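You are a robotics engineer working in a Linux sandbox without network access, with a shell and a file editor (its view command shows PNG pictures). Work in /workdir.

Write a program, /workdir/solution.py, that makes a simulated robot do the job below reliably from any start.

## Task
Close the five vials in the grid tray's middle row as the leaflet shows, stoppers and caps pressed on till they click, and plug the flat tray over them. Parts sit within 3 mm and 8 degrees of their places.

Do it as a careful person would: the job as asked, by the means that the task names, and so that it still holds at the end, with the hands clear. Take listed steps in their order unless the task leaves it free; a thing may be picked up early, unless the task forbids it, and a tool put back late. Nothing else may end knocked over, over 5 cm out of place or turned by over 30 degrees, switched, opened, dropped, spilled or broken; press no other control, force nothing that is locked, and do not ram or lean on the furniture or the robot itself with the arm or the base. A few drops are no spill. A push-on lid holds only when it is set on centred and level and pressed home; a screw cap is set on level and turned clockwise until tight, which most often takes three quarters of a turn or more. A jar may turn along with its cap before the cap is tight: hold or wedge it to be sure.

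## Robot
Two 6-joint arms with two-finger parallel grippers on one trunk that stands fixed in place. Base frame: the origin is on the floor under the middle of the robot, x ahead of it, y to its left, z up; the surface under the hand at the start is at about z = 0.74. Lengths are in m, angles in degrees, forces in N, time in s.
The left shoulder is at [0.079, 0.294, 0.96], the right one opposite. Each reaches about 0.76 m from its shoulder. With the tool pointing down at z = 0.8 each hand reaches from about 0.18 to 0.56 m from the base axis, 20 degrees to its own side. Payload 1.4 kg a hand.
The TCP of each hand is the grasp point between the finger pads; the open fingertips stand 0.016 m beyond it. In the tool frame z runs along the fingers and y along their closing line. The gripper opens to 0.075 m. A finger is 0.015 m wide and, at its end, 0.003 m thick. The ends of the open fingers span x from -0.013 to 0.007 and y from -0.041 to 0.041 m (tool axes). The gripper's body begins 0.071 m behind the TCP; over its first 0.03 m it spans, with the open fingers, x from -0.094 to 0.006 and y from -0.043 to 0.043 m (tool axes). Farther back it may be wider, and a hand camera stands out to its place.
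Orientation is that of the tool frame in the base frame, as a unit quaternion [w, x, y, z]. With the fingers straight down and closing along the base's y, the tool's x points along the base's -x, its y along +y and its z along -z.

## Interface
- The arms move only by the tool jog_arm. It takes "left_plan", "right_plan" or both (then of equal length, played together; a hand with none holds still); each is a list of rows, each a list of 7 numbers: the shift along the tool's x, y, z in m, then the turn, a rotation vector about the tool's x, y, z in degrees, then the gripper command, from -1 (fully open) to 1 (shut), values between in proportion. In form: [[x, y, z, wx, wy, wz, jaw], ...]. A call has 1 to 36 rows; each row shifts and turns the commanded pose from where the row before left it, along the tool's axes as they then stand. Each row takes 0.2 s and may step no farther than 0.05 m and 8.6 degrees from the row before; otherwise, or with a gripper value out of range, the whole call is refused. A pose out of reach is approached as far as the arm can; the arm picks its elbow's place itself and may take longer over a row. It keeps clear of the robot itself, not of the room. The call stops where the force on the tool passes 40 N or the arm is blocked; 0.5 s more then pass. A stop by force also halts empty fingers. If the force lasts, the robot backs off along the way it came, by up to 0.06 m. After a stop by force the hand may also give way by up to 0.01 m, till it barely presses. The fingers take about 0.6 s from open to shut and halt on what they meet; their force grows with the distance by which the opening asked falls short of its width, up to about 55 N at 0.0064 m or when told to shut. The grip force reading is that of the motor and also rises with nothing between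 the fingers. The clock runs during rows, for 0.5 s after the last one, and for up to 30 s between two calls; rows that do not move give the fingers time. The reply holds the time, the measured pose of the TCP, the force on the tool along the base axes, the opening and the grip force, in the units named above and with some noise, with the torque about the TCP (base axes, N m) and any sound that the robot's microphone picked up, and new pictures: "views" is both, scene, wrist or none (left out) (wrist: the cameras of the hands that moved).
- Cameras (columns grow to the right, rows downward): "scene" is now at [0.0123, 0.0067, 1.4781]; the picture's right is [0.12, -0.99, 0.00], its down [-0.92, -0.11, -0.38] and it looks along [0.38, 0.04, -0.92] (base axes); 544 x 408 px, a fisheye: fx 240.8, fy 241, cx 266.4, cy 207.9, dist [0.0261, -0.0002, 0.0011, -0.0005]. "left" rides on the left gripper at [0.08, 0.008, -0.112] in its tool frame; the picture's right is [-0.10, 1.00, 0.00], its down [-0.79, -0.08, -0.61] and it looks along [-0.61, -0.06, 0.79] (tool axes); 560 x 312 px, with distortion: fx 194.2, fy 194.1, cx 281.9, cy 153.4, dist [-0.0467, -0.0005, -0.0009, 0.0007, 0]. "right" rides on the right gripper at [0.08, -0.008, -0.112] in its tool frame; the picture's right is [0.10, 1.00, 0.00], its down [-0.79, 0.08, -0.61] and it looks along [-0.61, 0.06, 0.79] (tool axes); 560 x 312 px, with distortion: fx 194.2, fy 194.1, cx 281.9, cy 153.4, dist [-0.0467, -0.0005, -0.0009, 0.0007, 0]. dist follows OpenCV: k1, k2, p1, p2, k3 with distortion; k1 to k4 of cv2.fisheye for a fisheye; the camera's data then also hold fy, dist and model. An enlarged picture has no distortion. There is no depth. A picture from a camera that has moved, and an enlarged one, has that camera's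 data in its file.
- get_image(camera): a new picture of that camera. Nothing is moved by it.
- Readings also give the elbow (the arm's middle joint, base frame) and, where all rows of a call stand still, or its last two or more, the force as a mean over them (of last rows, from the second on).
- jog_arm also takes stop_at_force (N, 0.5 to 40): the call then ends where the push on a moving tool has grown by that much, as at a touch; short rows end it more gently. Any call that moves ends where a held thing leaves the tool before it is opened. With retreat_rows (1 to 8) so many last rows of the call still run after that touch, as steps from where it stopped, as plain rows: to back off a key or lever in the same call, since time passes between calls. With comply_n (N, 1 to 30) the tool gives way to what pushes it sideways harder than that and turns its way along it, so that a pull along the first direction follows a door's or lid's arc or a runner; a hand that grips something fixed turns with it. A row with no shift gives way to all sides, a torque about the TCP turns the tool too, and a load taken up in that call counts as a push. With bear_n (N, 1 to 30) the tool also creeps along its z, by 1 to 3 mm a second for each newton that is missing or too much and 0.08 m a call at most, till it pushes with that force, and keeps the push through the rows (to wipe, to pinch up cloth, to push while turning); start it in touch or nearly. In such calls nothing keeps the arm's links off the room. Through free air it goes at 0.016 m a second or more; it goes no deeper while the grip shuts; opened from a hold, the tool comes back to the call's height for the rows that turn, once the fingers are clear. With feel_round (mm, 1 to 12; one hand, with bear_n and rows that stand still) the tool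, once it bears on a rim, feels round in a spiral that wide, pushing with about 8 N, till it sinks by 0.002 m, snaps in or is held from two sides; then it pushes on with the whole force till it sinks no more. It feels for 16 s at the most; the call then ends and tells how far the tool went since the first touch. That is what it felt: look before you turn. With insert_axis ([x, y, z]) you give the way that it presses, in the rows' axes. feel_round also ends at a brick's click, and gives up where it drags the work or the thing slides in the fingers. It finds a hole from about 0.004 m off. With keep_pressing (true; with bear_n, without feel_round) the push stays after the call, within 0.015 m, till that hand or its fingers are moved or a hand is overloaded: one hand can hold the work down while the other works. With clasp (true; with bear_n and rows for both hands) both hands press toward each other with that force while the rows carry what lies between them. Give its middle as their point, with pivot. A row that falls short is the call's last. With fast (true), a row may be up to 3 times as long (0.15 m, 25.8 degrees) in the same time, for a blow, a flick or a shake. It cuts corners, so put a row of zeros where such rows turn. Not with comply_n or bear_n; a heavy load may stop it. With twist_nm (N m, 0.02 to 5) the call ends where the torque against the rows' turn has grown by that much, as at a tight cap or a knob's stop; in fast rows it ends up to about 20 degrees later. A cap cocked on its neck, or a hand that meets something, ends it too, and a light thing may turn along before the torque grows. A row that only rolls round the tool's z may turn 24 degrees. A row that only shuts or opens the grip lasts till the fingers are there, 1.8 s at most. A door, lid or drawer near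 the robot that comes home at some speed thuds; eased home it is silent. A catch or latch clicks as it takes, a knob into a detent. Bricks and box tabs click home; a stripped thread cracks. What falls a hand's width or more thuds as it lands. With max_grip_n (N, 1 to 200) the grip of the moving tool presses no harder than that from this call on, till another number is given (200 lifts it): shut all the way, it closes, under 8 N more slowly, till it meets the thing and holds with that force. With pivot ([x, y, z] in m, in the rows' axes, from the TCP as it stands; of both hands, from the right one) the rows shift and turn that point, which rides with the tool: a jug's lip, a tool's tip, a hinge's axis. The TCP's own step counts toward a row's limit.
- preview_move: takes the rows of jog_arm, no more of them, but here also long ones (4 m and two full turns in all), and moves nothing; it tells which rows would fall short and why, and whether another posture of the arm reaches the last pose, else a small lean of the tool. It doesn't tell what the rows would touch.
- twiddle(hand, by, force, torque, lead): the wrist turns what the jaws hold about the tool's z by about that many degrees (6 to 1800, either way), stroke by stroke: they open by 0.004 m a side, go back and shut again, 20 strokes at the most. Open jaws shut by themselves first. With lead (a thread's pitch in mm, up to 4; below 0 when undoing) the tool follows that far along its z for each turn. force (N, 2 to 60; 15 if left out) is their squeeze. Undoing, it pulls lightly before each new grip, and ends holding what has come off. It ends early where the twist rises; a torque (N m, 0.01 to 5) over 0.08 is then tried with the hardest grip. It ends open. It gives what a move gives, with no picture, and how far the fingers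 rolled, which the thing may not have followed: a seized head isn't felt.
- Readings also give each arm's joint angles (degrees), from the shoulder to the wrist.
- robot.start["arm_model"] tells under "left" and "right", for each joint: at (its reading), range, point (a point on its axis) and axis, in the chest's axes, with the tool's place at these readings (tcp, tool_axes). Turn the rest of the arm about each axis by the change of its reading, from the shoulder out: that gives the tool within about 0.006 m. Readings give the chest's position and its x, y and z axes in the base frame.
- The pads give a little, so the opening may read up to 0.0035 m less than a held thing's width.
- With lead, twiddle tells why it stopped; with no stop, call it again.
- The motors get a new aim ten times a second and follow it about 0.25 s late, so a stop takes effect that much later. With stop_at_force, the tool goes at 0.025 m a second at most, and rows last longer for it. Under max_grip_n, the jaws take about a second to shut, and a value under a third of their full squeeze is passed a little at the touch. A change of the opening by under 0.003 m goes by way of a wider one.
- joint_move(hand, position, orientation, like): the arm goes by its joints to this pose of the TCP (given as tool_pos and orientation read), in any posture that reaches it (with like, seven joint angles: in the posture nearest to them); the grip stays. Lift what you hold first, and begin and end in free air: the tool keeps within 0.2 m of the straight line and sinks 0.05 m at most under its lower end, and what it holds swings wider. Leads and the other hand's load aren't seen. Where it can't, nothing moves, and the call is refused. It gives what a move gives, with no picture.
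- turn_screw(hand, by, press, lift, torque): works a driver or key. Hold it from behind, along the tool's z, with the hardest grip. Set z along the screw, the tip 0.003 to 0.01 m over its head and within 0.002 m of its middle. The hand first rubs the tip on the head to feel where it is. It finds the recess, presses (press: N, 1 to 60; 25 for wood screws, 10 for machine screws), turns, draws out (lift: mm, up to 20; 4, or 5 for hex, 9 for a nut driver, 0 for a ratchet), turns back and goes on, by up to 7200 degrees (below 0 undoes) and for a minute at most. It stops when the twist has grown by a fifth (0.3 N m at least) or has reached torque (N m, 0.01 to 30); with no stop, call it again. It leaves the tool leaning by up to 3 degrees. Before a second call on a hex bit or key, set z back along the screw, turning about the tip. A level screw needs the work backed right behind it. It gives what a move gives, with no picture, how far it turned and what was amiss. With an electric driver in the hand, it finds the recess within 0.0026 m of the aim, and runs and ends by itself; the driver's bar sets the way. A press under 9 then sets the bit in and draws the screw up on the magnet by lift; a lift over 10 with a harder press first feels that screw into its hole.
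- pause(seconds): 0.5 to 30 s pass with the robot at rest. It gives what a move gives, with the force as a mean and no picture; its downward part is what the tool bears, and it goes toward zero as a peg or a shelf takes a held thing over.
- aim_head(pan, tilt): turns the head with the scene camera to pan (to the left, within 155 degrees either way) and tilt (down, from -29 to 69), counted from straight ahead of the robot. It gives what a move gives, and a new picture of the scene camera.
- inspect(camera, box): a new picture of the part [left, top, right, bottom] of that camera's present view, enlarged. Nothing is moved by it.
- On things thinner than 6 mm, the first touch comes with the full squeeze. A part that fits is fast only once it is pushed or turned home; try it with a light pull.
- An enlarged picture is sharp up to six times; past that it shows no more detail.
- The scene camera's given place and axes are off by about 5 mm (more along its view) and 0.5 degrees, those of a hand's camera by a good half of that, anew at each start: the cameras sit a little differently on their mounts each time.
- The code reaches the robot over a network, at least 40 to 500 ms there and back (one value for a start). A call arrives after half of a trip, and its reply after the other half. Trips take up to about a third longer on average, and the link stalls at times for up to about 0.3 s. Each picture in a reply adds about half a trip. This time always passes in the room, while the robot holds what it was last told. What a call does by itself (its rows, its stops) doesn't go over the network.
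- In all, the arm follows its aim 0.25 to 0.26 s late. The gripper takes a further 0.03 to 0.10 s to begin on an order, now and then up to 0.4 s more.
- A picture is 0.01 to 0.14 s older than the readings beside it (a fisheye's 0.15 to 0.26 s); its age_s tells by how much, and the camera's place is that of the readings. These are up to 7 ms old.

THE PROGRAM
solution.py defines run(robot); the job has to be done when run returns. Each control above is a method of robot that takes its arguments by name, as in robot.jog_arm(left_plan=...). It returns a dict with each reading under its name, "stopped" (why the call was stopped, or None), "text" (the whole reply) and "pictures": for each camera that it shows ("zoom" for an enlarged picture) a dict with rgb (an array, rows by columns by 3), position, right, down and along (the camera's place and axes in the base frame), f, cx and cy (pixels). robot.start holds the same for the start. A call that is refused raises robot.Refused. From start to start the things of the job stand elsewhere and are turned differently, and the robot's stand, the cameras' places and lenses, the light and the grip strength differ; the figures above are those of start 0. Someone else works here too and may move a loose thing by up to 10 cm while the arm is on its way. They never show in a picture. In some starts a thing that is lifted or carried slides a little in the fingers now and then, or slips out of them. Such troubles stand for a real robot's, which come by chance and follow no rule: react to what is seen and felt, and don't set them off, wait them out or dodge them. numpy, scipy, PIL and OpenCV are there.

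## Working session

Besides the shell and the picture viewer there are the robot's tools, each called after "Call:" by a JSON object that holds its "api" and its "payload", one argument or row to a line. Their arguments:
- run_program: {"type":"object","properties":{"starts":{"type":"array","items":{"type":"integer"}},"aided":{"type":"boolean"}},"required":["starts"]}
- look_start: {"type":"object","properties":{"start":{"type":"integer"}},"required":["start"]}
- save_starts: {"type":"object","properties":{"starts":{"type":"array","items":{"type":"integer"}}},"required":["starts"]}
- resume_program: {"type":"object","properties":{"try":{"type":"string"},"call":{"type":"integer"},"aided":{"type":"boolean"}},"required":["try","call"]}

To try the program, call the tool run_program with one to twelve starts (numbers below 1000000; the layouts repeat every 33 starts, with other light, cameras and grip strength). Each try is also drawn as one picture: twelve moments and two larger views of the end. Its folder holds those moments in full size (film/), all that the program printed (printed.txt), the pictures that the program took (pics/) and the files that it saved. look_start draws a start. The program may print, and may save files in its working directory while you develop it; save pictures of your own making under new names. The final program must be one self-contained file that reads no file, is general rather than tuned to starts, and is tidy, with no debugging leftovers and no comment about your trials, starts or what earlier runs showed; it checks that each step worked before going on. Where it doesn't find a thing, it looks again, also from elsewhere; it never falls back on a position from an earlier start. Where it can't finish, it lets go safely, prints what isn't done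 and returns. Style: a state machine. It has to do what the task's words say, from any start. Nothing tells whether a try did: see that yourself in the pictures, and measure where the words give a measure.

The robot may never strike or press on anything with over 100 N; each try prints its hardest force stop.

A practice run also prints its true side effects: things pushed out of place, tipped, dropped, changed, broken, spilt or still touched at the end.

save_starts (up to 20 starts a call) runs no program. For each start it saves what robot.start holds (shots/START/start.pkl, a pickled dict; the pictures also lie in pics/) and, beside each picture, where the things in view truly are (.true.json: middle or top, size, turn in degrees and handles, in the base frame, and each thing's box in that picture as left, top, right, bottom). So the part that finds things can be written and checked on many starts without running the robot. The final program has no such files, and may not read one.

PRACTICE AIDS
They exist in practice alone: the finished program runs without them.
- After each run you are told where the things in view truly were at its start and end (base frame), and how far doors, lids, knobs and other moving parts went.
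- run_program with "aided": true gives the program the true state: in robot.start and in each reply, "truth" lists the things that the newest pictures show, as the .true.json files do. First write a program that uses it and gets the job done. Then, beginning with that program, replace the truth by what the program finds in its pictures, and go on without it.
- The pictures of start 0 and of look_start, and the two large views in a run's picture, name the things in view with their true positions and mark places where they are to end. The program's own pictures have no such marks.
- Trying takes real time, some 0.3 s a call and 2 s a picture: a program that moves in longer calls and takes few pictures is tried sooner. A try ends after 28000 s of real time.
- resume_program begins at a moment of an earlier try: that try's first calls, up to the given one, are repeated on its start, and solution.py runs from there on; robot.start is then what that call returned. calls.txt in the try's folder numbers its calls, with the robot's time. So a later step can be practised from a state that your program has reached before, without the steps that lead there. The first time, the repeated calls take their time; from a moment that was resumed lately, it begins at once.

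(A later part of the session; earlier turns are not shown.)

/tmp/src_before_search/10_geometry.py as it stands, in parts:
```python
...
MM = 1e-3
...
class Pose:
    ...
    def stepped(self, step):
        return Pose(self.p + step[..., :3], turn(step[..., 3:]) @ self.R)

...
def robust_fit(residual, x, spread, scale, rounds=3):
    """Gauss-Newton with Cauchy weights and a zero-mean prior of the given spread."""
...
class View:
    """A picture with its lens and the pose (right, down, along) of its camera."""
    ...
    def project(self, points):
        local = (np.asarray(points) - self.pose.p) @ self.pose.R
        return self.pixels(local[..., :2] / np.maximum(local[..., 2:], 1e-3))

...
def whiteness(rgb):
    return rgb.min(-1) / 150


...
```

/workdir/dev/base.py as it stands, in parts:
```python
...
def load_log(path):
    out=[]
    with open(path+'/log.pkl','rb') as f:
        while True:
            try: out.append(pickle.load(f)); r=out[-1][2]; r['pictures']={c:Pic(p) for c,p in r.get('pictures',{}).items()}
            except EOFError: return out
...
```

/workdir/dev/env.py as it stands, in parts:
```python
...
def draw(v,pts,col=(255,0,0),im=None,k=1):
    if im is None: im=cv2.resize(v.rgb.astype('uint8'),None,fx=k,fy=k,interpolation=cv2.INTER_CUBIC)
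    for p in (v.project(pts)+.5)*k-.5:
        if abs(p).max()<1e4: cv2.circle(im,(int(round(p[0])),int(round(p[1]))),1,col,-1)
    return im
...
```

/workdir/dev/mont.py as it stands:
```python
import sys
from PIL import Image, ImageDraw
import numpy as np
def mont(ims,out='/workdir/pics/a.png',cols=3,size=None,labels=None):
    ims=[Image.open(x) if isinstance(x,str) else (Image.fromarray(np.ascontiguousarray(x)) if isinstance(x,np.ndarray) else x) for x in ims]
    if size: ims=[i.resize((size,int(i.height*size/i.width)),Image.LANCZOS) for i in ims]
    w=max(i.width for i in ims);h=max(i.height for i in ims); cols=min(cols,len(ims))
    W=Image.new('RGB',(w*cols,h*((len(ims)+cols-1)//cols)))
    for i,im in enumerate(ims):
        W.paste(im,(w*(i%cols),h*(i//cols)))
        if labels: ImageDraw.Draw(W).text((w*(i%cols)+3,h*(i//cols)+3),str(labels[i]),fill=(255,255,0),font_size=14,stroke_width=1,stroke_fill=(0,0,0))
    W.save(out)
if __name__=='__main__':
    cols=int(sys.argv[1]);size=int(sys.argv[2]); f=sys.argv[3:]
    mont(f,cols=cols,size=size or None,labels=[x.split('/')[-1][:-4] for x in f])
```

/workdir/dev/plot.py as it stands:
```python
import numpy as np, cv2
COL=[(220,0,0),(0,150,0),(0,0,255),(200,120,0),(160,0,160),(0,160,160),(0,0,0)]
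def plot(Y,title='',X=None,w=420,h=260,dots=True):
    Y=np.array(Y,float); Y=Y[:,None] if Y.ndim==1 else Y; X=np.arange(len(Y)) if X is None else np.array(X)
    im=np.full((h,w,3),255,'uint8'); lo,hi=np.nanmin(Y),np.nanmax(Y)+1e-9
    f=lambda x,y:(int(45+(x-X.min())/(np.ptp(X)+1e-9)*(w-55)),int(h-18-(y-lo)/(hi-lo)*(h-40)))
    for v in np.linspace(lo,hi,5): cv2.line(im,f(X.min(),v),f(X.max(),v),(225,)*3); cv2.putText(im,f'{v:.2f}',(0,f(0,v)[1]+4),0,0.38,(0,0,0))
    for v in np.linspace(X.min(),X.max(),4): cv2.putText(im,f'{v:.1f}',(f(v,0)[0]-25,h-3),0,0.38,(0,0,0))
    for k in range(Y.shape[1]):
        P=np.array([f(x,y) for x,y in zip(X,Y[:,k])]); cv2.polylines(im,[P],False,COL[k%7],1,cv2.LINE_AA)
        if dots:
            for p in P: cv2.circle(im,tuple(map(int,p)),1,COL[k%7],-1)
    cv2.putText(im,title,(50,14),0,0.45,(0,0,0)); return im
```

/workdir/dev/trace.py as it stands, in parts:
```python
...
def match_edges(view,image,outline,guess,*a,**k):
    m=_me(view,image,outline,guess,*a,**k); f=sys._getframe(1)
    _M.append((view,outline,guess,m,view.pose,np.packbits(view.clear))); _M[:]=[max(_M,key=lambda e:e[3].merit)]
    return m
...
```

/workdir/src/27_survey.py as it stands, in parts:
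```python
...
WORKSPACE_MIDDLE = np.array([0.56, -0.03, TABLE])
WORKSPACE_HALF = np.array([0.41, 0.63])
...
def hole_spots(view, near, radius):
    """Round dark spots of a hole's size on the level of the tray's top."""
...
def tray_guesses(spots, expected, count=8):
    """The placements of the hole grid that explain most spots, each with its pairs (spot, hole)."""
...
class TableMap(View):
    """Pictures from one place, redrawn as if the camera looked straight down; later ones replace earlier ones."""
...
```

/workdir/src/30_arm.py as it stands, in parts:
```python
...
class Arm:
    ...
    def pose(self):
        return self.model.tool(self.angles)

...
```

Call:
{"api": "run_program", "payload": {
  "starts": [1,34,38,36,43,47,33,46,49,41,42,40],
  "aided": true
}}

```text
start 1: the program ran to its end; ended at 1527 s after 1167 calls; force stops 0; side effects: none; picture: runs/031_start1/film.png
truly, at the start (base frame, m): long white grid tray middle [0.569, -0.024, 0.754], turned -90.0 degrees; powder vial middle [0.621, 0.235, 0.764], turned -11.0 degrees; powder vial middle [0.395, 0.147, 0.764], turned -109.0 degrees; powder vial middle [0.654, 0.302, 0.764], turned 175.0 degrees; powder vial middle [0.421, -0.058, 0.764], turned 81.0 degrees; powder vial middle [0.438, 0.307, 0.764], turned 167.0 degrees; flat white cover tray middle [0.637, -0.34, 0.767], turned -166.0 degrees; long grey stopper middle [0.458, 0.005, 0.746], turned 61.0 degrees; blue vial cap middle [0.45, -0.128, 0.747], turned 97.0 degrees; long grey stopper middle [0.47, 0.182, 0.746], turned -37.0 degrees; blue vial cap middle [0.707, -0.219, 0.747], turned 100.0 degrees; long grey stopper middle [0.369, 0.013, 0.746], turned 157.0 degrees; blue vial cap middle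 [0.443, 0.056, 0.747], turned -70.0 degrees; long grey stopper middle [0.475, -0.065, 0.746], turned -121.0 degrees; blue vial cap middle [0.439, -0.176, 0.747], turned -164.0 degrees; long grey stopper middle [0.577, 0.166, 0.746], turned -154.0 degrees
truly, at the end (base frame, m): long white grid tray middle [0.57, -0.023, 0.754], turned -89.0 degrees; powder vial middle [0.57, 0.02, 0.776], turned -1.0 degrees; powder vial middle [0.57, -0.023, 0.776], turned -107.0 degrees; powder vial middle [0.571, -0.067, 0.776], turned 173.0 degrees; powder vial middle [0.571, -0.111, 0.776], turned 122.0 degrees; powder vial middle [0.57, 0.064, 0.776], turned 46.0 degrees; flat white cover tray middle [0.57, -0.023, 0.791], turned -89.0 degrees; blue vial cap middle [0.57, 0.02, 0.8], turned 107.0 degrees; blue vial cap middle [0.571, -0.111, 0.8], turned 132.0 degrees; blue vial cap middle [0.571, -0.067, 0.8], turned -18.0 degrees; blue vial cap middle [0.57, -0.023, 0.8], turned -53.0 degrees; blue vial cap middle [0.57, 0.064, 0.8], turned 96.0 degrees; agar dish middle [0.425, -0.545, 0.746], turned 90.0 degrees; agar dish middle [0.425, -0.475, 0.746], turned 90.0 degrees; agar dish middle [0.5, -0.58, 0.746], turned 90.0 degrees; agar dish middle [0.5, -0.51, 0.746], turned 90.0 degrees
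                                                                                                                                                                                                                                                                                                                                                                                                                                                                                                                                                                                                                                                                                                                                                                                                                                                                                                                                                                                                                                                                                                                                                                                                                                                                                                                                                                                                                                                                                                                                                                                                                                                                                                                                                                                                                                                                                                                                                                                                                                                                                                                                                                                                                                                                                                                                                                                                                                                      
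END; [3 3 3 3 3]; True; {'pick': 19, 'insert': 17, 'press': 8, 'search': 1, 'set_down': 1}; #125 pick: ('the vial is not where it was seen')

start 34: the program ran to its end; ended at 1504 s after 1117 calls; force stops 0; side effects: none; picture: runs/031_start34/film.png
truly, at the start (base frame, m): long white grid tray middle [0.569, -0.024, 0.754], turned -90.0 degrees; powder vial middle [0.621, 0.235, 0.764], turned -11.0 degrees; powder vial middle [0.395, 0.147, 0.764], turned -109.0 degrees; powder vial middle [0.654, 0.302, 0.764], turned 175.0 degrees; powder vial middle [0.421, -0.058, 0.764], turned 81.0 degrees; powder vial middle [0.438, 0.307, 0.764], turned 167.0 degrees; flat white cover tray middle [0.637, -0.34, 0.767], turned -166.0 degrees; long grey stopper middle [0.458, 0.005, 0.746], turned 61.0 degrees; blue vial cap middle [0.45, -0.128, 0.747], turned 97.0 degrees; long grey stopper middle [0.47, 0.182, 0.746], turned -37.0 degrees; blue vial cap middle [0.707, -0.219, 0.747], turned 100.0 degrees; long grey stopper middle [0.369, 0.013, 0.746], turned 157.0 degrees; blue vial cap middle [0.443, 0.056, 0.747], turned -70.0 degrees; long grey stopper middle [0.475, -0.065, 0.746], turned -121.0 degrees; blue vial cap middle [0.439, -0.176, 0.747], turned -164.0 degrees; long grey stopper middle [0.577, 0.166, 0.746], turned -154.0 degrees
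truly, at the end (base frame, m): long white grid tray middle [0.57, -0.024, 0.754], turned -90.0 degrees; powder vial middle [0.57, -0.025, 0.776], turned -26.0 degrees; powder vial middle [0.571, -0.068, 0.776], turned -147.0 degrees; powder vial middle [0.571, 0.02, 0.776], turned 169.0 degrees; powder vial middle [0.571, -0.112, 0.776], turned 123.0 degrees; powder vial middle [0.57, 0.063, 0.776], turned 171.0 degrees; flat white cover tray middle [0.57, -0.025, 0.791], turned -90.0 degrees; blue vial cap middle [0.571, 0.02, 0.8], turned 76.0 degrees; blue vial cap middle [0.57, -0.025, 0.8], turned 136.0 degrees; blue vial cap middle [0.571, -0.068, 0.8], turned -16.0 degrees; blue vial cap middle [0.571, -0.112, 0.8], turned -173.0 degrees; blue vial cap middle [0.57, 0.063, 0.8], turned 106.0 degrees; agar dish middle [0.425, -0.545, 0.746], turned 90.0 degrees; agar dish middle [0.425, -0.475, 0.746], turned 90.0 degrees; agar dish middle [0.5, -0.58, 0.746], turned 90.0 degrees; agar dish middle [0.5, -0.51, 0.746], turned 90.0 degrees
                                                                                                                                                                                                                                                                                                                                                                                                                                                                                                                                                                                                                                                                                                                                                                                                                                                                                                                                                                                                                                                                                                                                                                                                                                                                                                                                                                                        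                                                                                                                                                                                                                                                                                                                                                                                                                                                                                                                                                                                                                                                                                                                                                                                                                                                                                                                                                                                                                                                              
END; [3 3 3 3 3]; True; {'pick': 19, 'insert': 17, 'press': 8, 'search': 1, 'set_down': 1}; #113 pick: ('the vial is not where it was seen')

start 38: the program ran to its end; ended at 1716 s after 1045 calls; force stops 0; side effects: none; picture: runs/031_start38/film.png
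truly, at the start (base frame, m): long white grid tray middle [0.478, 0.063, 0.754], turned -91.0 degrees; powder vial middle [0.293, 0.208, 0.764], turned -134.0 degrees; powder vial middle [0.252, 0.338, 0.764], turned -179.0 degrees; powder vial middle [0.285, 0.05, 0.764], turned -20.0 degrees; powder vial middle [0.357, 0.131, 0.764], turned -52.0 degrees; powder vial middle [0.363, 0.071, 0.764], turned -102.0 degrees; flat white cover tray middle [0.49, -0.225, 0.779], turned 0.0 degrees; long grey stopper middle [0.466, 0.233, 0.746], turned -77.0 degrees; blue vial cap middle [0.3, -0.1, 0.747], turned 117.0 degrees; long grey stopper middle [0.512, 0.263, 0.746], turned -75.0 degrees; blue vial cap middle [0.244, -0.289, 0.747], turned 95.0 degrees; long grey stopper middle [0.242, 0.223, 0.746], turned 114.0 degrees; blue vial cap middle [0.252, 0.121, 0.747], turned 128.0 degrees; long grey stopper middle [0.428, 0.231, 0.746], turned -179.0 degrees; blue vial cap middle [0.281, -0.003, 0.747], turned -154.0 degrees; long grey stopper middle [0.359, 0.317, 0.746], turned -73.0 degrees
truly, at the end (base frame, m): long white grid tray middle [0.478, 0.062, 0.754], turned -91.0 degrees; powder vial middle [0.479, 0.062, 0.776], turned -174.0 degrees; powder vial middle [0.478, 0.018, 0.776], turned 89.0 degrees; powder vial middle [0.477, -0.025, 0.776], turned -82.0 degrees; powder vial middle [0.48, 0.106, 0.776], turned -23.0 degrees; powder vial middle [0.48, 0.15, 0.776], turned -146.0 degrees; flat white cover tray middle [0.478, 0.063, 0.791], turned 89.0 degrees; blue vial cap middle [0.478, 0.018, 0.8], turned 125.0 degrees; blue vial cap middle [0.48, 0.15, 0.8], turned 106.0 degrees; blue vial cap middle [0.477, -0.025, 0.8], turned 126.0 degrees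; blue vial cap middle [0.479, 0.062, 0.8], turned -125.0 degrees; blue vial cap middle [0.48, 0.106, 0.8], turned 169.0 degrees; agar dish middle [0.325, -0.495, 0.746], turned 90.0 degrees; agar dish middle [0.325, -0.425, 0.746], turned 90.0 degrees; agar dish middle [0.4, -0.53, 0.746], turned 90.0 degrees; agar dish middle [0.4, -0.46, 0.746], turned 90.0 degrees
                                                                                                                                                                                                                                                                                                                                                                                                                                                                                                                                                                                                                                                                                                                                                                                                                                                                                                                                                                                                                                                                                                                                                                                                                                                                                                                                                                                                                                                                                                                                                                                                                                                                                                                                                                                                                                                                                                                                                                                                                                                                                                             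                                                                                                                                                                                                                                                                                                                                                                                                                       
END; [3 3 3 3 3]; True; {'pick': 16, 'insert': 18, 'press': 8}

start 36: the program ran to its end; ended at 1912 s after 1641 calls; force stops 0; side effects: none; picture: runs/031_start36/film.png
truly, at the start (base frame, m): long white grid tray middle [0.596, 0.072, 0.754], turned -89.0 degrees; powder vial middle [0.459, 0.277, 0.764], turned 170.0 degrees; powder vial middle [0.382, 0.282, 0.764], turned 166.0 degrees; powder vial middle [0.357, 0.362, 0.764], turned -101.0 degrees; powder vial middle [0.395, 0.219, 0.764], turned -22.0 degrees; powder vial middle [0.416, 0.163, 0.764], turned -98.0 degrees; flat white cover tray middle [0.655, -0.205, 0.779], turned -130.0 degrees; long grey stopper middle [0.512, 0.354, 0.746], turned -132.0 degrees; blue vial cap middle [0.372, -0.166, 0.747], turned 119.0 degrees; long grey stopper middle [0.655, 0.263, 0.746], turned 69.0 degrees; blue vial cap middle [0.419, -0.079, 0.747], turned -61.0 degrees; long grey stopper middle [0.458, 0.03, 0.746], turned -51.0 degrees; blue vial cap middle [0.387, 0.099, 0.747], turned -133.0 degrees; long grey stopper middle [0.502, 0.204, 0.746], turned -3.0 degrees; blue vial cap middle [0.36, -0.035, 0.747], turned -59.0 degrees; long grey stopper middle [0.541, 0.277, 0.746], turned 154.0 degrees
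truly, at the end (base frame, m): long white grid tray middle [0.598, 0.072, 0.754], turned -88.0 degrees; powder vial middle [0.6, 0.028, 0.776], turned -134.0 degrees; powder vial middle [0.599, 0.072, 0.776], turned 92.0 degrees; powder vial middle [0.596, 0.16, 0.776], turned 124.0 degrees; powder vial middle [0.597, 0.115, 0.776], turned 35.0 degrees; powder vial middle [0.601, -0.015, 0.776], turned -107.0 degrees; flat white cover tray middle [0.598, 0.072, 0.791], turned -88.0 degrees; blue vial cap middle [0.6, 0.028, 0.8], turned -159.0 degrees; blue vial cap middle [0.599, 0.072, 0.8], turned -59.0 degrees; blue vial cap middle [0.601, -0.015, 0.8], turned -104.0 degrees; blue vial cap middle [0.597, 0.115, 0.8], turned 133.0 degrees; agar dish middle [0.425, -0.445, 0.746], turned 90.0 degrees; agar dish middle [0.425, -0.375, 0.746], turned 90.0 degrees; agar dish middle [0.5, -0.48, 0.746], turned 90.0 degrees; agar dish middle [0.5, -0.41, 0.746], turned 90.0 degrees
                                                                                                                                                                                                                                                                                                                                                                                                                                                                                                                                                                                                                                                                                                                                                                                                                                                                                                                                                                                                                                                                                                                                                                                                                                                                                                                                                                                                                                                          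                                                                                                                                                                                                                                                                                                                                                                                                                                                                                                                                                                                                                                                                                                                                                                                                                                                                                         
END; [3 3 3 3 3]; True; {'pick': 19, 'insert': 35, 'press': 8, 'set_down': 3, 'hand_over': 1}; #967 align: ('the cap has turned in the fingers'); #1189 align: ('the cap has turned in the fingers'); #1386 align: ('the cap does not go home')

start 43: the program ran to its end; ended at 1035 s after 974 calls; force stops 0; side effects: none; picture: runs/031_start43/film.png
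truly, at the start (base frame, m): long white grid tray middle [0.64, -0.067, 0.754], turned -86.0 degrees; powder vial middle [0.654, 0.267, 0.764], turned 101.0 degrees; powder vial middle [0.663, 0.141, 0.764], turned 0.0 degrees; powder vial middle [0.437, -0.034, 0.764], turned 47.0 degrees; powder vial middle [0.413, 0.172, 0.764], turned 160.0 degrees; powder vial middle [0.456, -0.121, 0.764], turned -117.0 degrees; flat white cover tray middle [0.562, -0.35, 0.78], turned -14.0 degrees; long grey stopper middle [0.559, 0.211, 0.746], turned -129.0 degrees; blue vial cap middle [0.487, -0.218, 0.747], turned 77.0 degrees; long grey stopper middle [0.443, 0.049, 0.746], turned -146.0 degrees; blue vial cap middle [0.422, -0.457, 0.747], turned 67.0 degrees; long grey stopper middle [0.53, -0.175, 0.746], turned 90.0 degrees; blue vial cap middle [0.567, -0.248, 0.747], turned 72.0 degrees; long grey stopper middle [0.471, 0.14, 0.746], turned 165.0 degrees; blue vial cap middle [0.526, 0.011, 0.747], turned -84.0 degrees; long grey stopper middle [0.514, 0.054, 0.746], turned -158.0 degrees
truly, at the end (base frame, m): long white grid tray middle [0.647, -0.069, 0.754], turned -87.0 degrees; powder vial middle [0.646, -0.025, 0.776], turned 64.0 degrees; powder vial middle [0.643, 0.02, 0.776], turned -8.0 degrees; powder vial middle [0.652, -0.157, 0.776], turned 10.0 degrees; powder vial middle [0.649, -0.112, 0.776], turned 149.0 degrees; powder vial middle [0.648, -0.068, 0.776], turned -76.0 degrees; flat white cover tray middle [0.562, -0.35, 0.78], turned -14.0 degrees; long grey stopper middle [0.643, 0.02, 0.798], turned 166.0 degrees; blue vial cap middle [0.487, -0.218, 0.747], turned 77.0 degrees; blue vial cap middle [0.422, -0.457, 0.747], turned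 67.0 degrees; long grey stopper middle [0.649, -0.112, 0.798], turned 62.0 degrees; blue vial cap middle [0.567, -0.248, 0.747], turned 72.0 degrees; long grey stopper middle [0.652, -0.157, 0.798], turned 107.0 degrees; blue vial cap middle [0.526, 0.011, 0.747], turned -84.0 degrees; blue vial cap middle [0.507, -0.04, 0.747], turned -49.0 degrees; agar dish middle [0.475, -0.525, 0.746], turned 90.0 degrees
                                                                                                                                                                                                                                                                                                                                                                                                                                                                                                                                                                                                                                                                                                                                                                                                                                                                                                                                                                                                                                                                                                                                                                                                                                                                                                                                                                                                                                                                                                                                                                                                                                                                                                                                                                                                                                                                                                                                                                                                                                                                 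                                                      
END; [2 2 2 1 2]; False; {'pick': 9, 'insert': 13, 'press': 4}; #9 survey: ('the grid tray is not to be seen'); #16 survey: ('the grid tray is not to be seen'); #159 survey: ('the grid tray is not to be seen'); #166 survey: ('the grid tray is not to be seen'); #249 survey: ('the grid tray is not to be seen'); #256 survey: ('the grid tray is not to be seen'); #263 survey: ('the grid tray is not to be seen'); #270 survey: ('the grid tray is not to be seen')

start 47: the program ran to its end; ended at 1322 s after 1069 calls; force stops 0; side effects: none; picture: runs/031_start47/film.png
truly, at the start (base frame, m): long white grid tray middle [0.593, -0.019, 0.754], turned -90.0 degrees; powder vial middle [0.43, 0.316, 0.764], turned 0.0 degrees; powder vial middle [0.583, 0.166, 0.764], turned 123.0 degrees; powder vial middle [0.342, 0.111, 0.764], turned 12.0 degrees; powder vial middle [0.436, 0.258, 0.764], turned 170.0 degrees; powder vial middle [0.373, -0.036, 0.764], turned 126.0 degrees; flat white cover tray middle [0.499, -0.271, 0.779], turned 5.0 degrees; long grey stopper middle [0.401, 0.098, 0.746], turned -106.0 degrees; blue vial cap middle [0.446, -0.008, 0.747], turned 145.0 degrees; long grey stopper middle [0.468, -0.154, 0.746], turned 4.0 degrees; blue vial cap middle [0.322, 0.04, 0.747], turned 51.0 degrees; long grey stopper middle [0.497, 0.036, 0.746], turned 49.0 degrees; blue vial cap middle [0.613, -0.366, 0.747], turned -129.0 degrees; long grey stopper middle [0.529, 0.234, 0.746], turned 127.0 degrees; blue vial cap middle [0.662, -0.192, 0.747], turned -11.0 degrees; long grey stopper middle [0.436, -0.079, 0.746], turned 4.0 degrees
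truly, at the end (base frame, m): long white grid tray middle [0.595, -0.019, 0.754], turned -90.0 degrees; powder vial middle [0.595, 0.069, 0.776], turned 57.0 degrees; powder vial middle [0.595, 0.024, 0.776], turned 166.0 degrees; powder vial middle [0.595, -0.063, 0.776], turned -76.0 degrees; powder vial middle [0.595, -0.019, 0.776], turned -151.0 degrees; powder vial middle [0.595, -0.107, 0.776], turned 44.0 degrees; flat white cover tray middle [0.595, -0.02, 0.791], turned 90.0 degrees; blue vial cap middle [0.595, 0.024, 0.8], turned 145.0 degrees; blue vial cap middle [0.595, -0.063, 0.8], turned 13.0 degrees; blue vial cap middle [0.595, -0.019, 0.8], turned -68.0 degrees; blue vial cap middle [0.595, -0.107, 0.8], turned 80.0 degrees; blue vial cap middle [0.595, 0.069, 0.8], turned 61.0 degrees; agar dish middle [0.425, -0.545, 0.746], turned 90.0 degrees; agar dish middle [0.425, -0.475, 0.746], turned 90.0 degrees; agar dish middle [0.5, -0.58, 0.746], turned 90.0 degrees; agar dish middle [0.5, -0.51, 0.746], turned 90.0 degrees
                                                                                                                                                                                                                                                                                                                                                                                                                                                                                                                                                                                                                                                                                                                                                                                                                                                                                                                                                                                                                                                                                                                                                                                                                                                                                                                                                                                       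                                                                                                                                                                                                                                                                                                                                                                                                                                                                                                                                                                                                                                                                                                                                                                                                                                                                                                                                                                                                                                                                                                                                             
END; [3 3 3 3 3]; True; {'pick': 16, 'insert': 17, 'press': 8}

start 33: the program ran to its end; ended at 1666 s after 1234 calls; force stops 0; side effects: none; picture: runs/031_start33/film.png
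truly, at the start (base frame, m): long white grid tray middle [0.512, -0.025, 0.754], turned -92.0 degrees; powder vial middle [0.706, 0.33, 0.764], turned 165.0 degrees; powder vial middle [0.412, 0.044, 0.764], turned -95.0 degrees; powder vial middle [0.386, 0.253, 0.764], turned -173.0 degrees; powder vial middle [0.324, 0.004, 0.764], turned -20.0 degrees; powder vial middle [0.268, 0.114, 0.764], turned -79.0 degrees; flat white cover tray middle [0.611, -0.365, 0.774], turned 180.0 degrees; long grey stopper middle [0.409, -0.005, 0.746], turned -143.0 degrees; blue vial cap middle [0.427, -0.218, 0.747], turned 166.0 degrees; blue vial cap middle [0.444, 0.161, 0.747], turned -4.0 degrees; long grey stopper middle [0.428, 0.284, 0.746], turned 117.0 degrees; blue vial cap middle [0.376, -0.26, 0.747], turned 17.0 degrees; long grey stopper middle [0.553, 0.189, 0.746], turned -125.0 degrees; blue vial cap middle [0.381, -0.072, 0.747], turned -97.0 degrees; long grey stopper middle [0.332, 0.126, 0.746], turned -82.0 degrees; blue vial cap middle [0.418, -0.36, 0.747], turned -88.0 degrees
truly, at the end (base frame, m): long white grid tray middle [0.512, -0.035, 0.754], turned -92.0 degrees; powder vial middle [0.514, 0.009, 0.776], turned 163.0 degrees; powder vial middle [0.511, -0.079, 0.776], turned 5.0 degrees; powder vial middle [0.513, -0.035, 0.776], turned -125.0 degrees; powder vial middle [0.516, 0.053, 0.776], turned 56.0 degrees; powder vial middle [0.51, -0.122, 0.776], turned -148.0 degrees; flat white cover tray middle [0.513, -0.035, 0.791], turned -92.0 degrees; blue vial cap middle [0.513, -0.035, 0.8], turned -68.0 degrees; blue vial cap middle [0.514, 0.009, 0.8], turned -5.0 degrees; blue vial cap middle [0.511, -0.079, 0.8], turned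 -125.0 degrees; blue vial cap middle [0.516, 0.053, 0.8], turned -158.0 degrees; blue vial cap middle [0.51, -0.122, 0.8], turned -67.0 degrees; agar dish middle [0.375, -0.545, 0.746], turned 90.0 degrees; agar dish middle [0.375, -0.475, 0.746], turned 90.0 degrees; agar dish middle [0.45, -0.58, 0.746], turned 90.0 degrees; agar dish middle [0.45, -0.51, 0.746], turned 90.0 degrees
                                                                                                                                                                                                                                                                                                                                                                                                                                                                                                                                                                                                                                                                                                                                                                                                                                                                                                                                                                                                                                                                                                                                                                                                                                                                                                                                                                                                                                                                                                                                                                                                                                                                                                                                                                                                                                                                                                                                                                                                                                                                                           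                                                                                             
END; [3 3 3 3 3]; True; {'pick': 21, 'insert': 18, 'press': 8, 'set_down': 1, 'search': 1, 'hand_over': 1}; #826 align: ('the cap has turned in the fingers'); #975 pick: ('the right arm stopped short (out of reach)'); #987 pick: ('the right arm stopped short (out of reach)'); #998 pick: ('the right arm stopped short (out of reach)'); #1009 pick: ('the right arm stopped short (out of reach)')

start 46: the program ran to its end; ended at 1332 s after 1048 calls; force stops 0; side effects: none; picture: runs/031_start46/film.png
truly, at the start (base frame, m): long white grid tray middle [0.547, 0.131, 0.754], turned -90.0 degrees; powder vial middle [0.454, 0.419, 0.764], turned -80.0 degrees; powder vial middle [0.354, 0.39, 0.764], turned -160.0 degrees; powder vial middle [0.56, 0.409, 0.764], turned -169.0 degrees; powder vial middle [0.607, 0.307, 0.764], turned 149.0 degrees; powder vial middle [0.501, 0.316, 0.764], turned 66.0 degrees; flat white cover tray middle [0.632, -0.095, 0.779], turned 170.0 degrees; long grey stopper middle [0.379, 0.217, 0.746], turned -59.0 degrees; blue vial cap middle [0.404, 0.278, 0.747], turned -24.0 degrees; long grey stopper middle [0.413, 0.115, 0.746], turned 39.0 degrees; blue vial cap middle [0.345, -0.036, 0.747], turned -158.0 degrees; long grey stopper middle [0.352, 0.33, 0.746], turned -95.0 degrees; blue vial cap middle [0.374, -0.104, 0.747], turned 154.0 degrees; long grey stopper middle [0.357, 0.093, 0.746], turned 102.0 degrees; blue vial cap middle [0.335, 0.266, 0.747], turned -116.0 degrees; long grey stopper middle [0.455, 0.154, 0.746], turned -11.0 degrees
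truly, at the end (base frame, m): long white grid tray middle [0.547, 0.131, 0.754], turned -90.0 degrees; powder vial middle [0.547, 0.174, 0.776], turned -160.0 degrees; powder vial middle [0.548, 0.13, 0.776], turned -160.0 degrees; powder vial middle [0.548, 0.086, 0.776], turned 161.0 degrees; powder vial middle [0.548, 0.043, 0.776], turned -127.0 degrees; powder vial middle [0.547, 0.219, 0.776], turned 48.0 degrees; flat white cover tray middle [0.547, 0.13, 0.791], turned 90.0 degrees; blue vial cap middle [0.548, 0.043, 0.8], turned -115.0 degrees; agar dish middle [0.425, -0.395, 0.746], turned 90.0 degrees; agar dish middle [0.425, -0.325, 0.746], turned 90.0 degrees; agar dish middle [0.5, -0.43, 0.746], turned 90.0 degrees
                                                                                                                                                                                                                                                                                                                                                                                                                                                                                                                                                                                                                                                                                                                                                                                                                                                                                                                                                                                                                                                                                                                                                                                                                                                                                                                                                                                                                                                                                                                                                                                                                                                                                                                    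                                                                                                                                                                                                                                                                                                                                                                                                                                                                                                                                                                                                                                                                                                                                                           
END; [3 3 3 3 3]; True; {'pick': 17, 'insert': 17, 'press': 8}; #393 pick: ('the stopper is not where it was seen')

start 49: the program ran to its end; ended at 1588 s after 1263 calls; force stops 0; side effects: none; picture: runs/031_start49/film.png
truly, at the start (base frame, m): long white grid tray middle [0.638, 0.008, 0.754], turned -84.0 degrees; powder vial middle [0.527, 0.244, 0.764], turned 41.0 degrees; powder vial middle [0.475, 0.182, 0.764], turned 165.0 degrees; powder vial middle [0.638, 0.183, 0.764], turned 146.0 degrees; powder vial middle [0.489, -0.03, 0.764], turned -87.0 degrees; powder vial middle [0.404, 0.225, 0.764], turned 26.0 degrees; flat white cover tray middle [0.685, -0.206, 0.767], turned 170.0 degrees; long grey stopper middle [0.465, 0.279, 0.746], turned -119.0 degrees; blue vial cap middle [0.527, 0.017, 0.747], turned 87.0 degrees; long grey stopper middle [0.582, 0.213, 0.746], turned -160.0 degrees; blue vial cap middle [0.417, -0.27, 0.747], turned 109.0 degrees; blue vial cap middle [0.394, -0.083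, 0.747], turned -169.0 degrees; long grey stopper middle [0.435, -0.041, 0.746], turned 93.0 degrees; blue vial cap middle [0.473, 0.12, 0.747], turned -156.0 degrees; long grey stopper middle [0.429, -0.135, 0.746], turned -88.0 degrees; blue vial cap middle [0.387, 0.117, 0.747], turned 160.0 degrees
truly, at the end (base frame, m): long white grid tray middle [0.642, 0.008, 0.754], turned -84.0 degrees; powder vial middle [0.633, 0.095, 0.776], turned 54.0 degrees; powder vial middle [0.648, -0.036, 0.776], turned 108.0 degrees; powder vial middle [0.638, 0.051, 0.776], turned 176.0 degrees; powder vial middle [0.653, -0.08, 0.776], turned -129.0 degrees; powder vial middle [0.643, 0.007, 0.776], turned -46.0 degrees; flat white cover tray middle [0.685, -0.206, 0.767], turned 170.0 degrees; blue vial cap middle [0.638, 0.051, 0.8], turned 52.0 degrees; blue vial cap middle [0.653, -0.08, 0.8], turned 86.0 degrees; blue vial cap middle [0.648, -0.036, 0.8], turned -133.0 degrees; blue vial cap middle [0.633, 0.095, 0.8], turned 131.0 degrees; blue vial cap middle [0.643, 0.007, 0.8], turned -163.0 degrees; agar dish middle [0.475, -0.545, 0.746], turned 90.0 degrees; agar dish middle [0.475, -0.475, 0.746], turned 90.0 degrees
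                                                                                                                                                                                                                                                                                                                                                                                                                                                                                                                                                                                                                                                                                                                                                                                                                                                                                                                                                                                                                                                                                                                                                                                                                                                                                                                                                                                                                                                                                                                                                                                                                                                                                                                                                                                                                                                                                                                                                                                                                                                                                                                     
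END; [3 3 3 3 3]; False; {'pick': 15, 'insert': 18, 'press': 8}; #9 survey: ('the grid tray is not to be seen'); #268 survey: ('the grid tray is not to be seen'); #569 survey: ('the grid tray is not to be seen'); #773 survey: ('the grid tray is not to be seen'); #858 survey: ('the grid tray is not to be seen'); #865 survey: ('the grid tray is not to be seen'); #924 survey: ('the grid tray is not to be seen'); #931 survey: ('the grid tray is not to be seen')

start 41: the program ran to its end; ended at 1588 s after 1106 calls; force stops 0; side effects: none; picture: runs/031_start41/film.png
truly, at the start (base frame, m): long white grid tray middle [0.607, 0.071, 0.754], turned -90.0 degrees; powder vial middle [0.524, 0.388, 0.764], turned 69.0 degrees; powder vial middle [0.35, 0.247, 0.764], turned 56.0 degrees; powder vial middle [0.539, 0.248, 0.764], turned -124.0 degrees; powder vial middle [0.419, 0.302, 0.764], turned 27.0 degrees; powder vial middle [0.34, 0.11, 0.764], turned -13.0 degrees; flat white cover tray middle [0.677, -0.104, 0.774], turned 2.0 degrees; long grey stopper middle [0.644, 0.378, 0.746], turned 2.0 degrees; blue vial cap middle [0.403, 0.002, 0.747], turned 53.0 degrees; long grey stopper middle [0.511, 0.13, 0.746], turned 36.0 degrees; blue vial cap middle [0.481, -0.029, 0.747], turned -159.0 degrees; long grey stopper middle [0.447, 0.216, 0.746], turned 148.0 degrees; blue vial cap middle [0.448, -0.236, 0.747], turned -129.0 degrees; long grey stopper middle [0.55, 0.323, 0.746], turned -21.0 degrees; blue vial cap middle [0.425, -0.098, 0.747], turned 146.0 degrees; long grey stopper middle [0.495, 0.206, 0.746], turned -83.0 degrees
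truly, at the end (base frame, m): long white grid tray middle [0.608, 0.071, 0.754], turned -90.0 degrees; powder vial middle [0.608, 0.114, 0.776], turned 14.0 degrees; powder vial middle [0.609, 0.026, 0.776], turned -10.0 degrees; powder vial middle [0.609, -0.017, 0.776], turned -102.0 degrees; powder vial middle [0.608, 0.07, 0.776], turned -63.0 degrees; powder vial middle [0.608, 0.158, 0.776], turned -64.0 degrees; flat white cover tray middle [0.677, -0.104, 0.774], turned 2.0 degrees; blue vial cap middle [0.608, 0.114, 0.8], turned -7.0 degrees; blue vial cap middle [0.608, 0.07, 0.8], turned 161.0 degrees; blue vial cap middle [0.609, -0.017, 0.8], turned -17.0 degrees; blue vial cap middle [0.609, 0.026, 0.8], turned 114.0 degrees; blue vial cap middle [0.608, 0.158, 0.8], turned -135.0 degrees; agar dish middle [0.425, -0.445, 0.746], turned 90.0 degrees; agar dish middle [0.425, -0.375, 0.746], turned 90.0 degrees; agar dish middle [0.5, -0.48, 0.746], turned 90.0 degrees; agar dish middle [0.5, -0.41, 0.746], turned 90.0 degrees
                                                                                                                                                                                                                                                                                                                                                                                                                                                                                                                                                                                                                                                                                                                                                                                                                                                                                                                                                                                                                                                                                                                                                                                                                                                                                                                                                                                          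                                                                                                                                                                                                                                                                                                                                                                                                                                                                                                                                                                                                                                                                                      
END; [3 3 3 3 3]; False; {'pick': 15, 'insert': 15, 'press': 8, 'search': 1}; #993 choose: ('no way is found to move the cover'); #1001 choose: ('no way is found to move the cover'); #1009 choose: ('no way is found to move the cover'); #1017 choose: ('no way is found to move the cover'); #1065 search: ("the hands' cameras find no cover"); #1074 choose: ('no way is found to move the cover'); #1082 choose: ('no way is found to move the cover'); #1090 choose: ('no way is found to move the cover')

start 42: the program ran to its end; ended at 1599 s after 1222 calls; force stops 0; side effects: none; picture: runs/031_start42/film.png
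truly, at the start (base frame, m): long white grid tray middle [0.514, -0.08, 0.754], turned 101.0 degrees; powder vial middle [0.449, 0.241, 0.764], turned 29.0 degrees; powder vial middle [0.594, 0.191, 0.764], turned 101.0 degrees; powder vial middle [0.356, 0.048, 0.764], turned -42.0 degrees; powder vial middle [0.473, 0.159, 0.764], turned 20.0 degrees; powder vial middle [0.348, -0.006, 0.764], turned -130.0 degrees; flat white cover tray middle [0.48, -0.452, 0.781], turned 10.0 degrees; long grey stopper middle [0.546, 0.13, 0.746], turned -169.0 degrees; blue vial cap middle [0.319, 0.223, 0.747], turned 2.0 degrees; long grey stopper middle [0.352, 0.143, 0.746], turned 36.0 degrees; blue vial cap middle [0.377, -0.146, 0.747], turned 94.0 degrees; long grey stopper middle [0.606, 0.112, 0.746], turned -139.0 degrees; blue vial cap middle [0.304, -0.236, 0.747], turned 60.0 degrees; long grey stopper middle [0.356, -0.075, 0.746], turned 29.0 degrees; blue vial cap middle [0.285, -0.064, 0.747], turned 2.0 degrees; long grey stopper middle [0.287, 0.023, 0.746], turned 58.0 degrees
truly, at the end (base frame, m): long white grid tray middle [0.515, -0.08, 0.754], turned 101.0 degrees; powder vial middle [0.499, 0.006, 0.776], turned 69.0 degrees; powder vial middle [0.516, -0.08, 0.776], turned 56.0 degrees; powder vial middle [0.524, -0.123, 0.776], turned -90.0 degrees; powder vial middle [0.507, -0.037, 0.776], turned 9.0 degrees; powder vial middle [0.532, -0.166, 0.776], turned -158.0 degrees; flat white cover tray middle [0.515, -0.08, 0.791], turned -79.0 degrees; blue vial cap middle [0.532, -0.166, 0.8], turned 24.0 degrees; blue vial cap middle [0.524, -0.123, 0.8], turned 86.0 degrees; blue vial cap middle [0.516, -0.08, 0.8], turned 103.0 degrees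; blue vial cap middle [0.499, 0.006, 0.8], turned 42.0 degrees; blue vial cap middle [0.507, -0.037, 0.8], turned -97.0 degrees; agar dish middle [0.375, -0.525, 0.746], turned 90.0 degrees; agar dish middle [0.375, -0.595, 0.746], turned 90.0 degrees; agar dish middle [0.45, -0.56, 0.746], turned 90.0 degrees; agar dish middle [0.451, -0.5, 0.746], turned 89.0 degrees
                                                                                                                                                                                                                                                                                                                                                                                                                                                                                                                                                                                                                                                                                                                                                                                                                                                                                                                                                                                                                                                                                                                                                                                                                                                                                                                                                                                                                                                                                                                                                                                                                                                                                                                                                                                                                                                                                                                                                                                                                                                                                                           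                                                                                                                                                                                                                                                                                   
END; [3 3 3 3 3]; True; {'pick': 18, 'insert': 20, 'press': 8, 'set_down': 1, 'hand_over': 1}; #279 pick: ('the vial is not where it was seen'); #1019 align: ('the left arm cannot reach that far')

start 40: the program ran to its end; ended at 1307 s after 1052 calls; force stops 0; side effects: none; picture: runs/031_start40/film.png
truly, at the start (base frame, m): long white grid tray middle [0.534, 0.081, 0.754], turned -93.0 degrees; powder vial middle [0.405, -0.026, 0.764], turned -21.0 degrees; powder vial middle [0.334, 0.331, 0.764], turned 2.0 degrees; powder vial middle [0.352, 0.193, 0.764], turned -71.0 degrees; powder vial middle [0.366, 0.259, 0.764], turned -57.0 degrees; powder vial middle [0.43, 0.2, 0.764], turned -47.0 degrees; flat white cover tray middle [0.55, -0.261, 0.774], turned -178.0 degrees; long grey stopper middle [0.298, 0.236, 0.746], turned -125.0 degrees; blue vial cap middle [0.311, -0.037, 0.747], turned -39.0 degrees; long grey stopper middle [0.372, 0.374, 0.746], turned 9.0 degrees; blue vial cap middle [0.279, 0.039, 0.747], turned 114.0 degrees; long grey stopper middle [0.442, 0.3, 0.746], turned -108.0 degrees; blue vial cap middle [0.303, -0.134, 0.747], turned 72.0 degrees; long grey stopper middle [0.29, 0.323, 0.746], turned -158.0 degrees; blue vial cap middle [0.295, 0.171, 0.747], turned 139.0 degrees; blue vial cap middle [0.366, -0.122, 0.747], turned -158.0 degrees
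truly, at the end (base frame, m): long white grid tray middle [0.534, 0.08, 0.754], turned -93.0 degrees; powder vial middle [0.532, 0.036, 0.776], turned 24.0 degrees; powder vial middle [0.535, 0.081, 0.776], turned 18.0 degrees; powder vial middle [0.53, -0.007, 0.776], turned -60.0 degrees; powder vial middle [0.54, 0.168, 0.776], turned 161.0 degrees; powder vial middle [0.537, 0.124, 0.776], turned -96.0 degrees; flat white cover tray middle [0.535, 0.081, 0.791], turned -93.0 degrees; blue vial cap middle [0.537, 0.124, 0.8], turned -11.0 degrees; blue vial cap middle [0.535, 0.081, 0.8], turned 151.0 degrees; blue vial cap middle [0.532, 0.036, 0.8], turned 80.0 degrees; blue vial cap middle [0.53, -0.007, 0.8], turned 146.0 degrees; blue vial cap middle [0.54, 0.168, 0.8], turned -151.0 degrees; agar dish middle [0.375, -0.445, 0.746], turned 90.0 degrees; agar dish middle [0.375, -0.375, 0.746], turned 90.0 degrees; agar dish middle [0.45, -0.48, 0.746], turned 90.0 degrees; agar dish middle [0.45, -0.41, 0.746], turned 90.0 degrees
                                                                                                                                                                                                                                                                                                                                                                                                                                                                                                                                                                                                                                                                                                                                                                                                                                                                                                                                                                                                                                                                                                                                                                                                                                                                                                                                                                                            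                                                                                                                                                                                                                                                                                                                                                                                                                                                                                                                                                                                                                                                                                                                                                                                                                                                                                                                                                                                                                                                                                                                                        
END; [3 3 3 3 3]; True; {'pick': 16, 'insert': 17, 'press': 8}
```

```bash
cd /workdir && cd dev && export OMP_NUM_THREADS=1 OPENBLAS_NUM_THREADS=1 && cat > t45.py <<'EOF'
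from env import *
ims=[];lab=[]
for run,n in [('031_start43',9),('031_start43',16),('031_start49',9),('031_start49',858)]:
    L=load_log('runs/'+run)
    views=[View(list(L[i][2]['pictures'].values())[0]) for i in range(n-6,n+1)]
    chart=TableMap(views,WORKSPACE_MIDDLE,WORKSPACE_HALF)
    spots=hole_spots(chart,WORKSPACE_MIDDLE,.4); im=chart.rgb.clip(0,255).astype('uint8'); draw(chart,spots,(255,0,0),im)
    white=whiteness(chart.rgb)
    for guess,sp,holes in tray_guesses(spots,WORKSPACE_MIDDLE):
        pixels=chart.project(sp)
        step = robust_fit(lambda x: (chart.project(guess.stepped(x)(holes)) - pixels).ravel(),np.zeros(6), chart.ON_TABLE, 1.5, 6)
        m=match_edges(chart, white, tray_outline, guess, chart.ON_TABLE,(3 * MM, 1.5 * MM, 0), 0.08, start=guess.stepped(step))
        print(run,len(spots),len(sp),m.pose.p*1e3,round(m.share,2),m.count)
    ims.append(im[250:550,300:750]); lab.append(f'{run} {n}')
mont(ims,cols=2,size=800,labels=lab)
EOF
python3 t45.py
```

```text
031_start43 20 15 [646.8 -69.9 768. ] 0.44 140
031_start43 20 12 [643.9 -25.5 768. ] 0.4 126
031_start43 20 12 [ 649.8 -114.3  768. ] 0.39 123
031_start43 20 10 [608.6 -72.4 768. ] 0.37 117
031_start43 20 10 [685.3 -67.5 768. ] 0.35 110
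031_start43 20 9 [640.9  18.9 768. ] 0.34 108
031_start43 20 8 [605.6 -28.  768. ] 0.35 110
031_start43 20 9 [ 652.7 -158.8  768. ] 0.34 106
031_start43 20 15 [647.1 -70.9 768. ] 0.42 132
031_start43 20 12 [644.2 -26.5 768. ] 0.4 127
031_start43 20 12 [ 650.1 -115.2  768. ] 0.38 119
031_start43 20 10 [608.9 -73.3 768. ] 0.36 113
031_start43 20 10 [685.7 -68.3 768. ] 0.34 108
031_start43 20 9 [641.4  18.  768. ] 0.34 106
031_start43 20 8 [606.  -28.9 768. ] 0.34 108
031_start43 20 9 [ 653.1 -159.7  768. ] 0.33 104
031_start49 20 15 [648.6  10.1 768. ] 0.45 142
031_start49 20 12 [653.  -34.2 768. ] 0.42 134
031_start49 20 12 [644.4  54.4 768. ] 0.41 130
031_start49 20 10 [610.5   6.4 768. ] 0.39 124
031_start49 20 10 [687.1  13.7 768. ] 0.36 114
031_start49 20 9 [657.3 -78.3 768. ] 0.36 115
031_start49 20 9 [640.1  98.6 768. ] 0.34 106
031_start49 20 8 [614.8 -37.9 768. ] 0.38 119
031_start49 6 5 [573.8   2.7 768. ] 0.22 70
031_start49 6 5 [611.8   6.5 768. ] 0.34 107
031_start49 6 5 [649.7  10.2 768. ] 0.43 137
031_start49 6 4 [578.4 -41.6 768. ] 0.2 64
031_start49 6 4 [616.5 -37.8 768. ] 0.31 99
031_start49 6 4 [569.3  46.8 768. ] 0.2 64
031_start49 6 4 [607.3  50.7 768. ] 0.3 95
031_start49 6 4 [654.3 -34.  768. ] 0.41 130
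```

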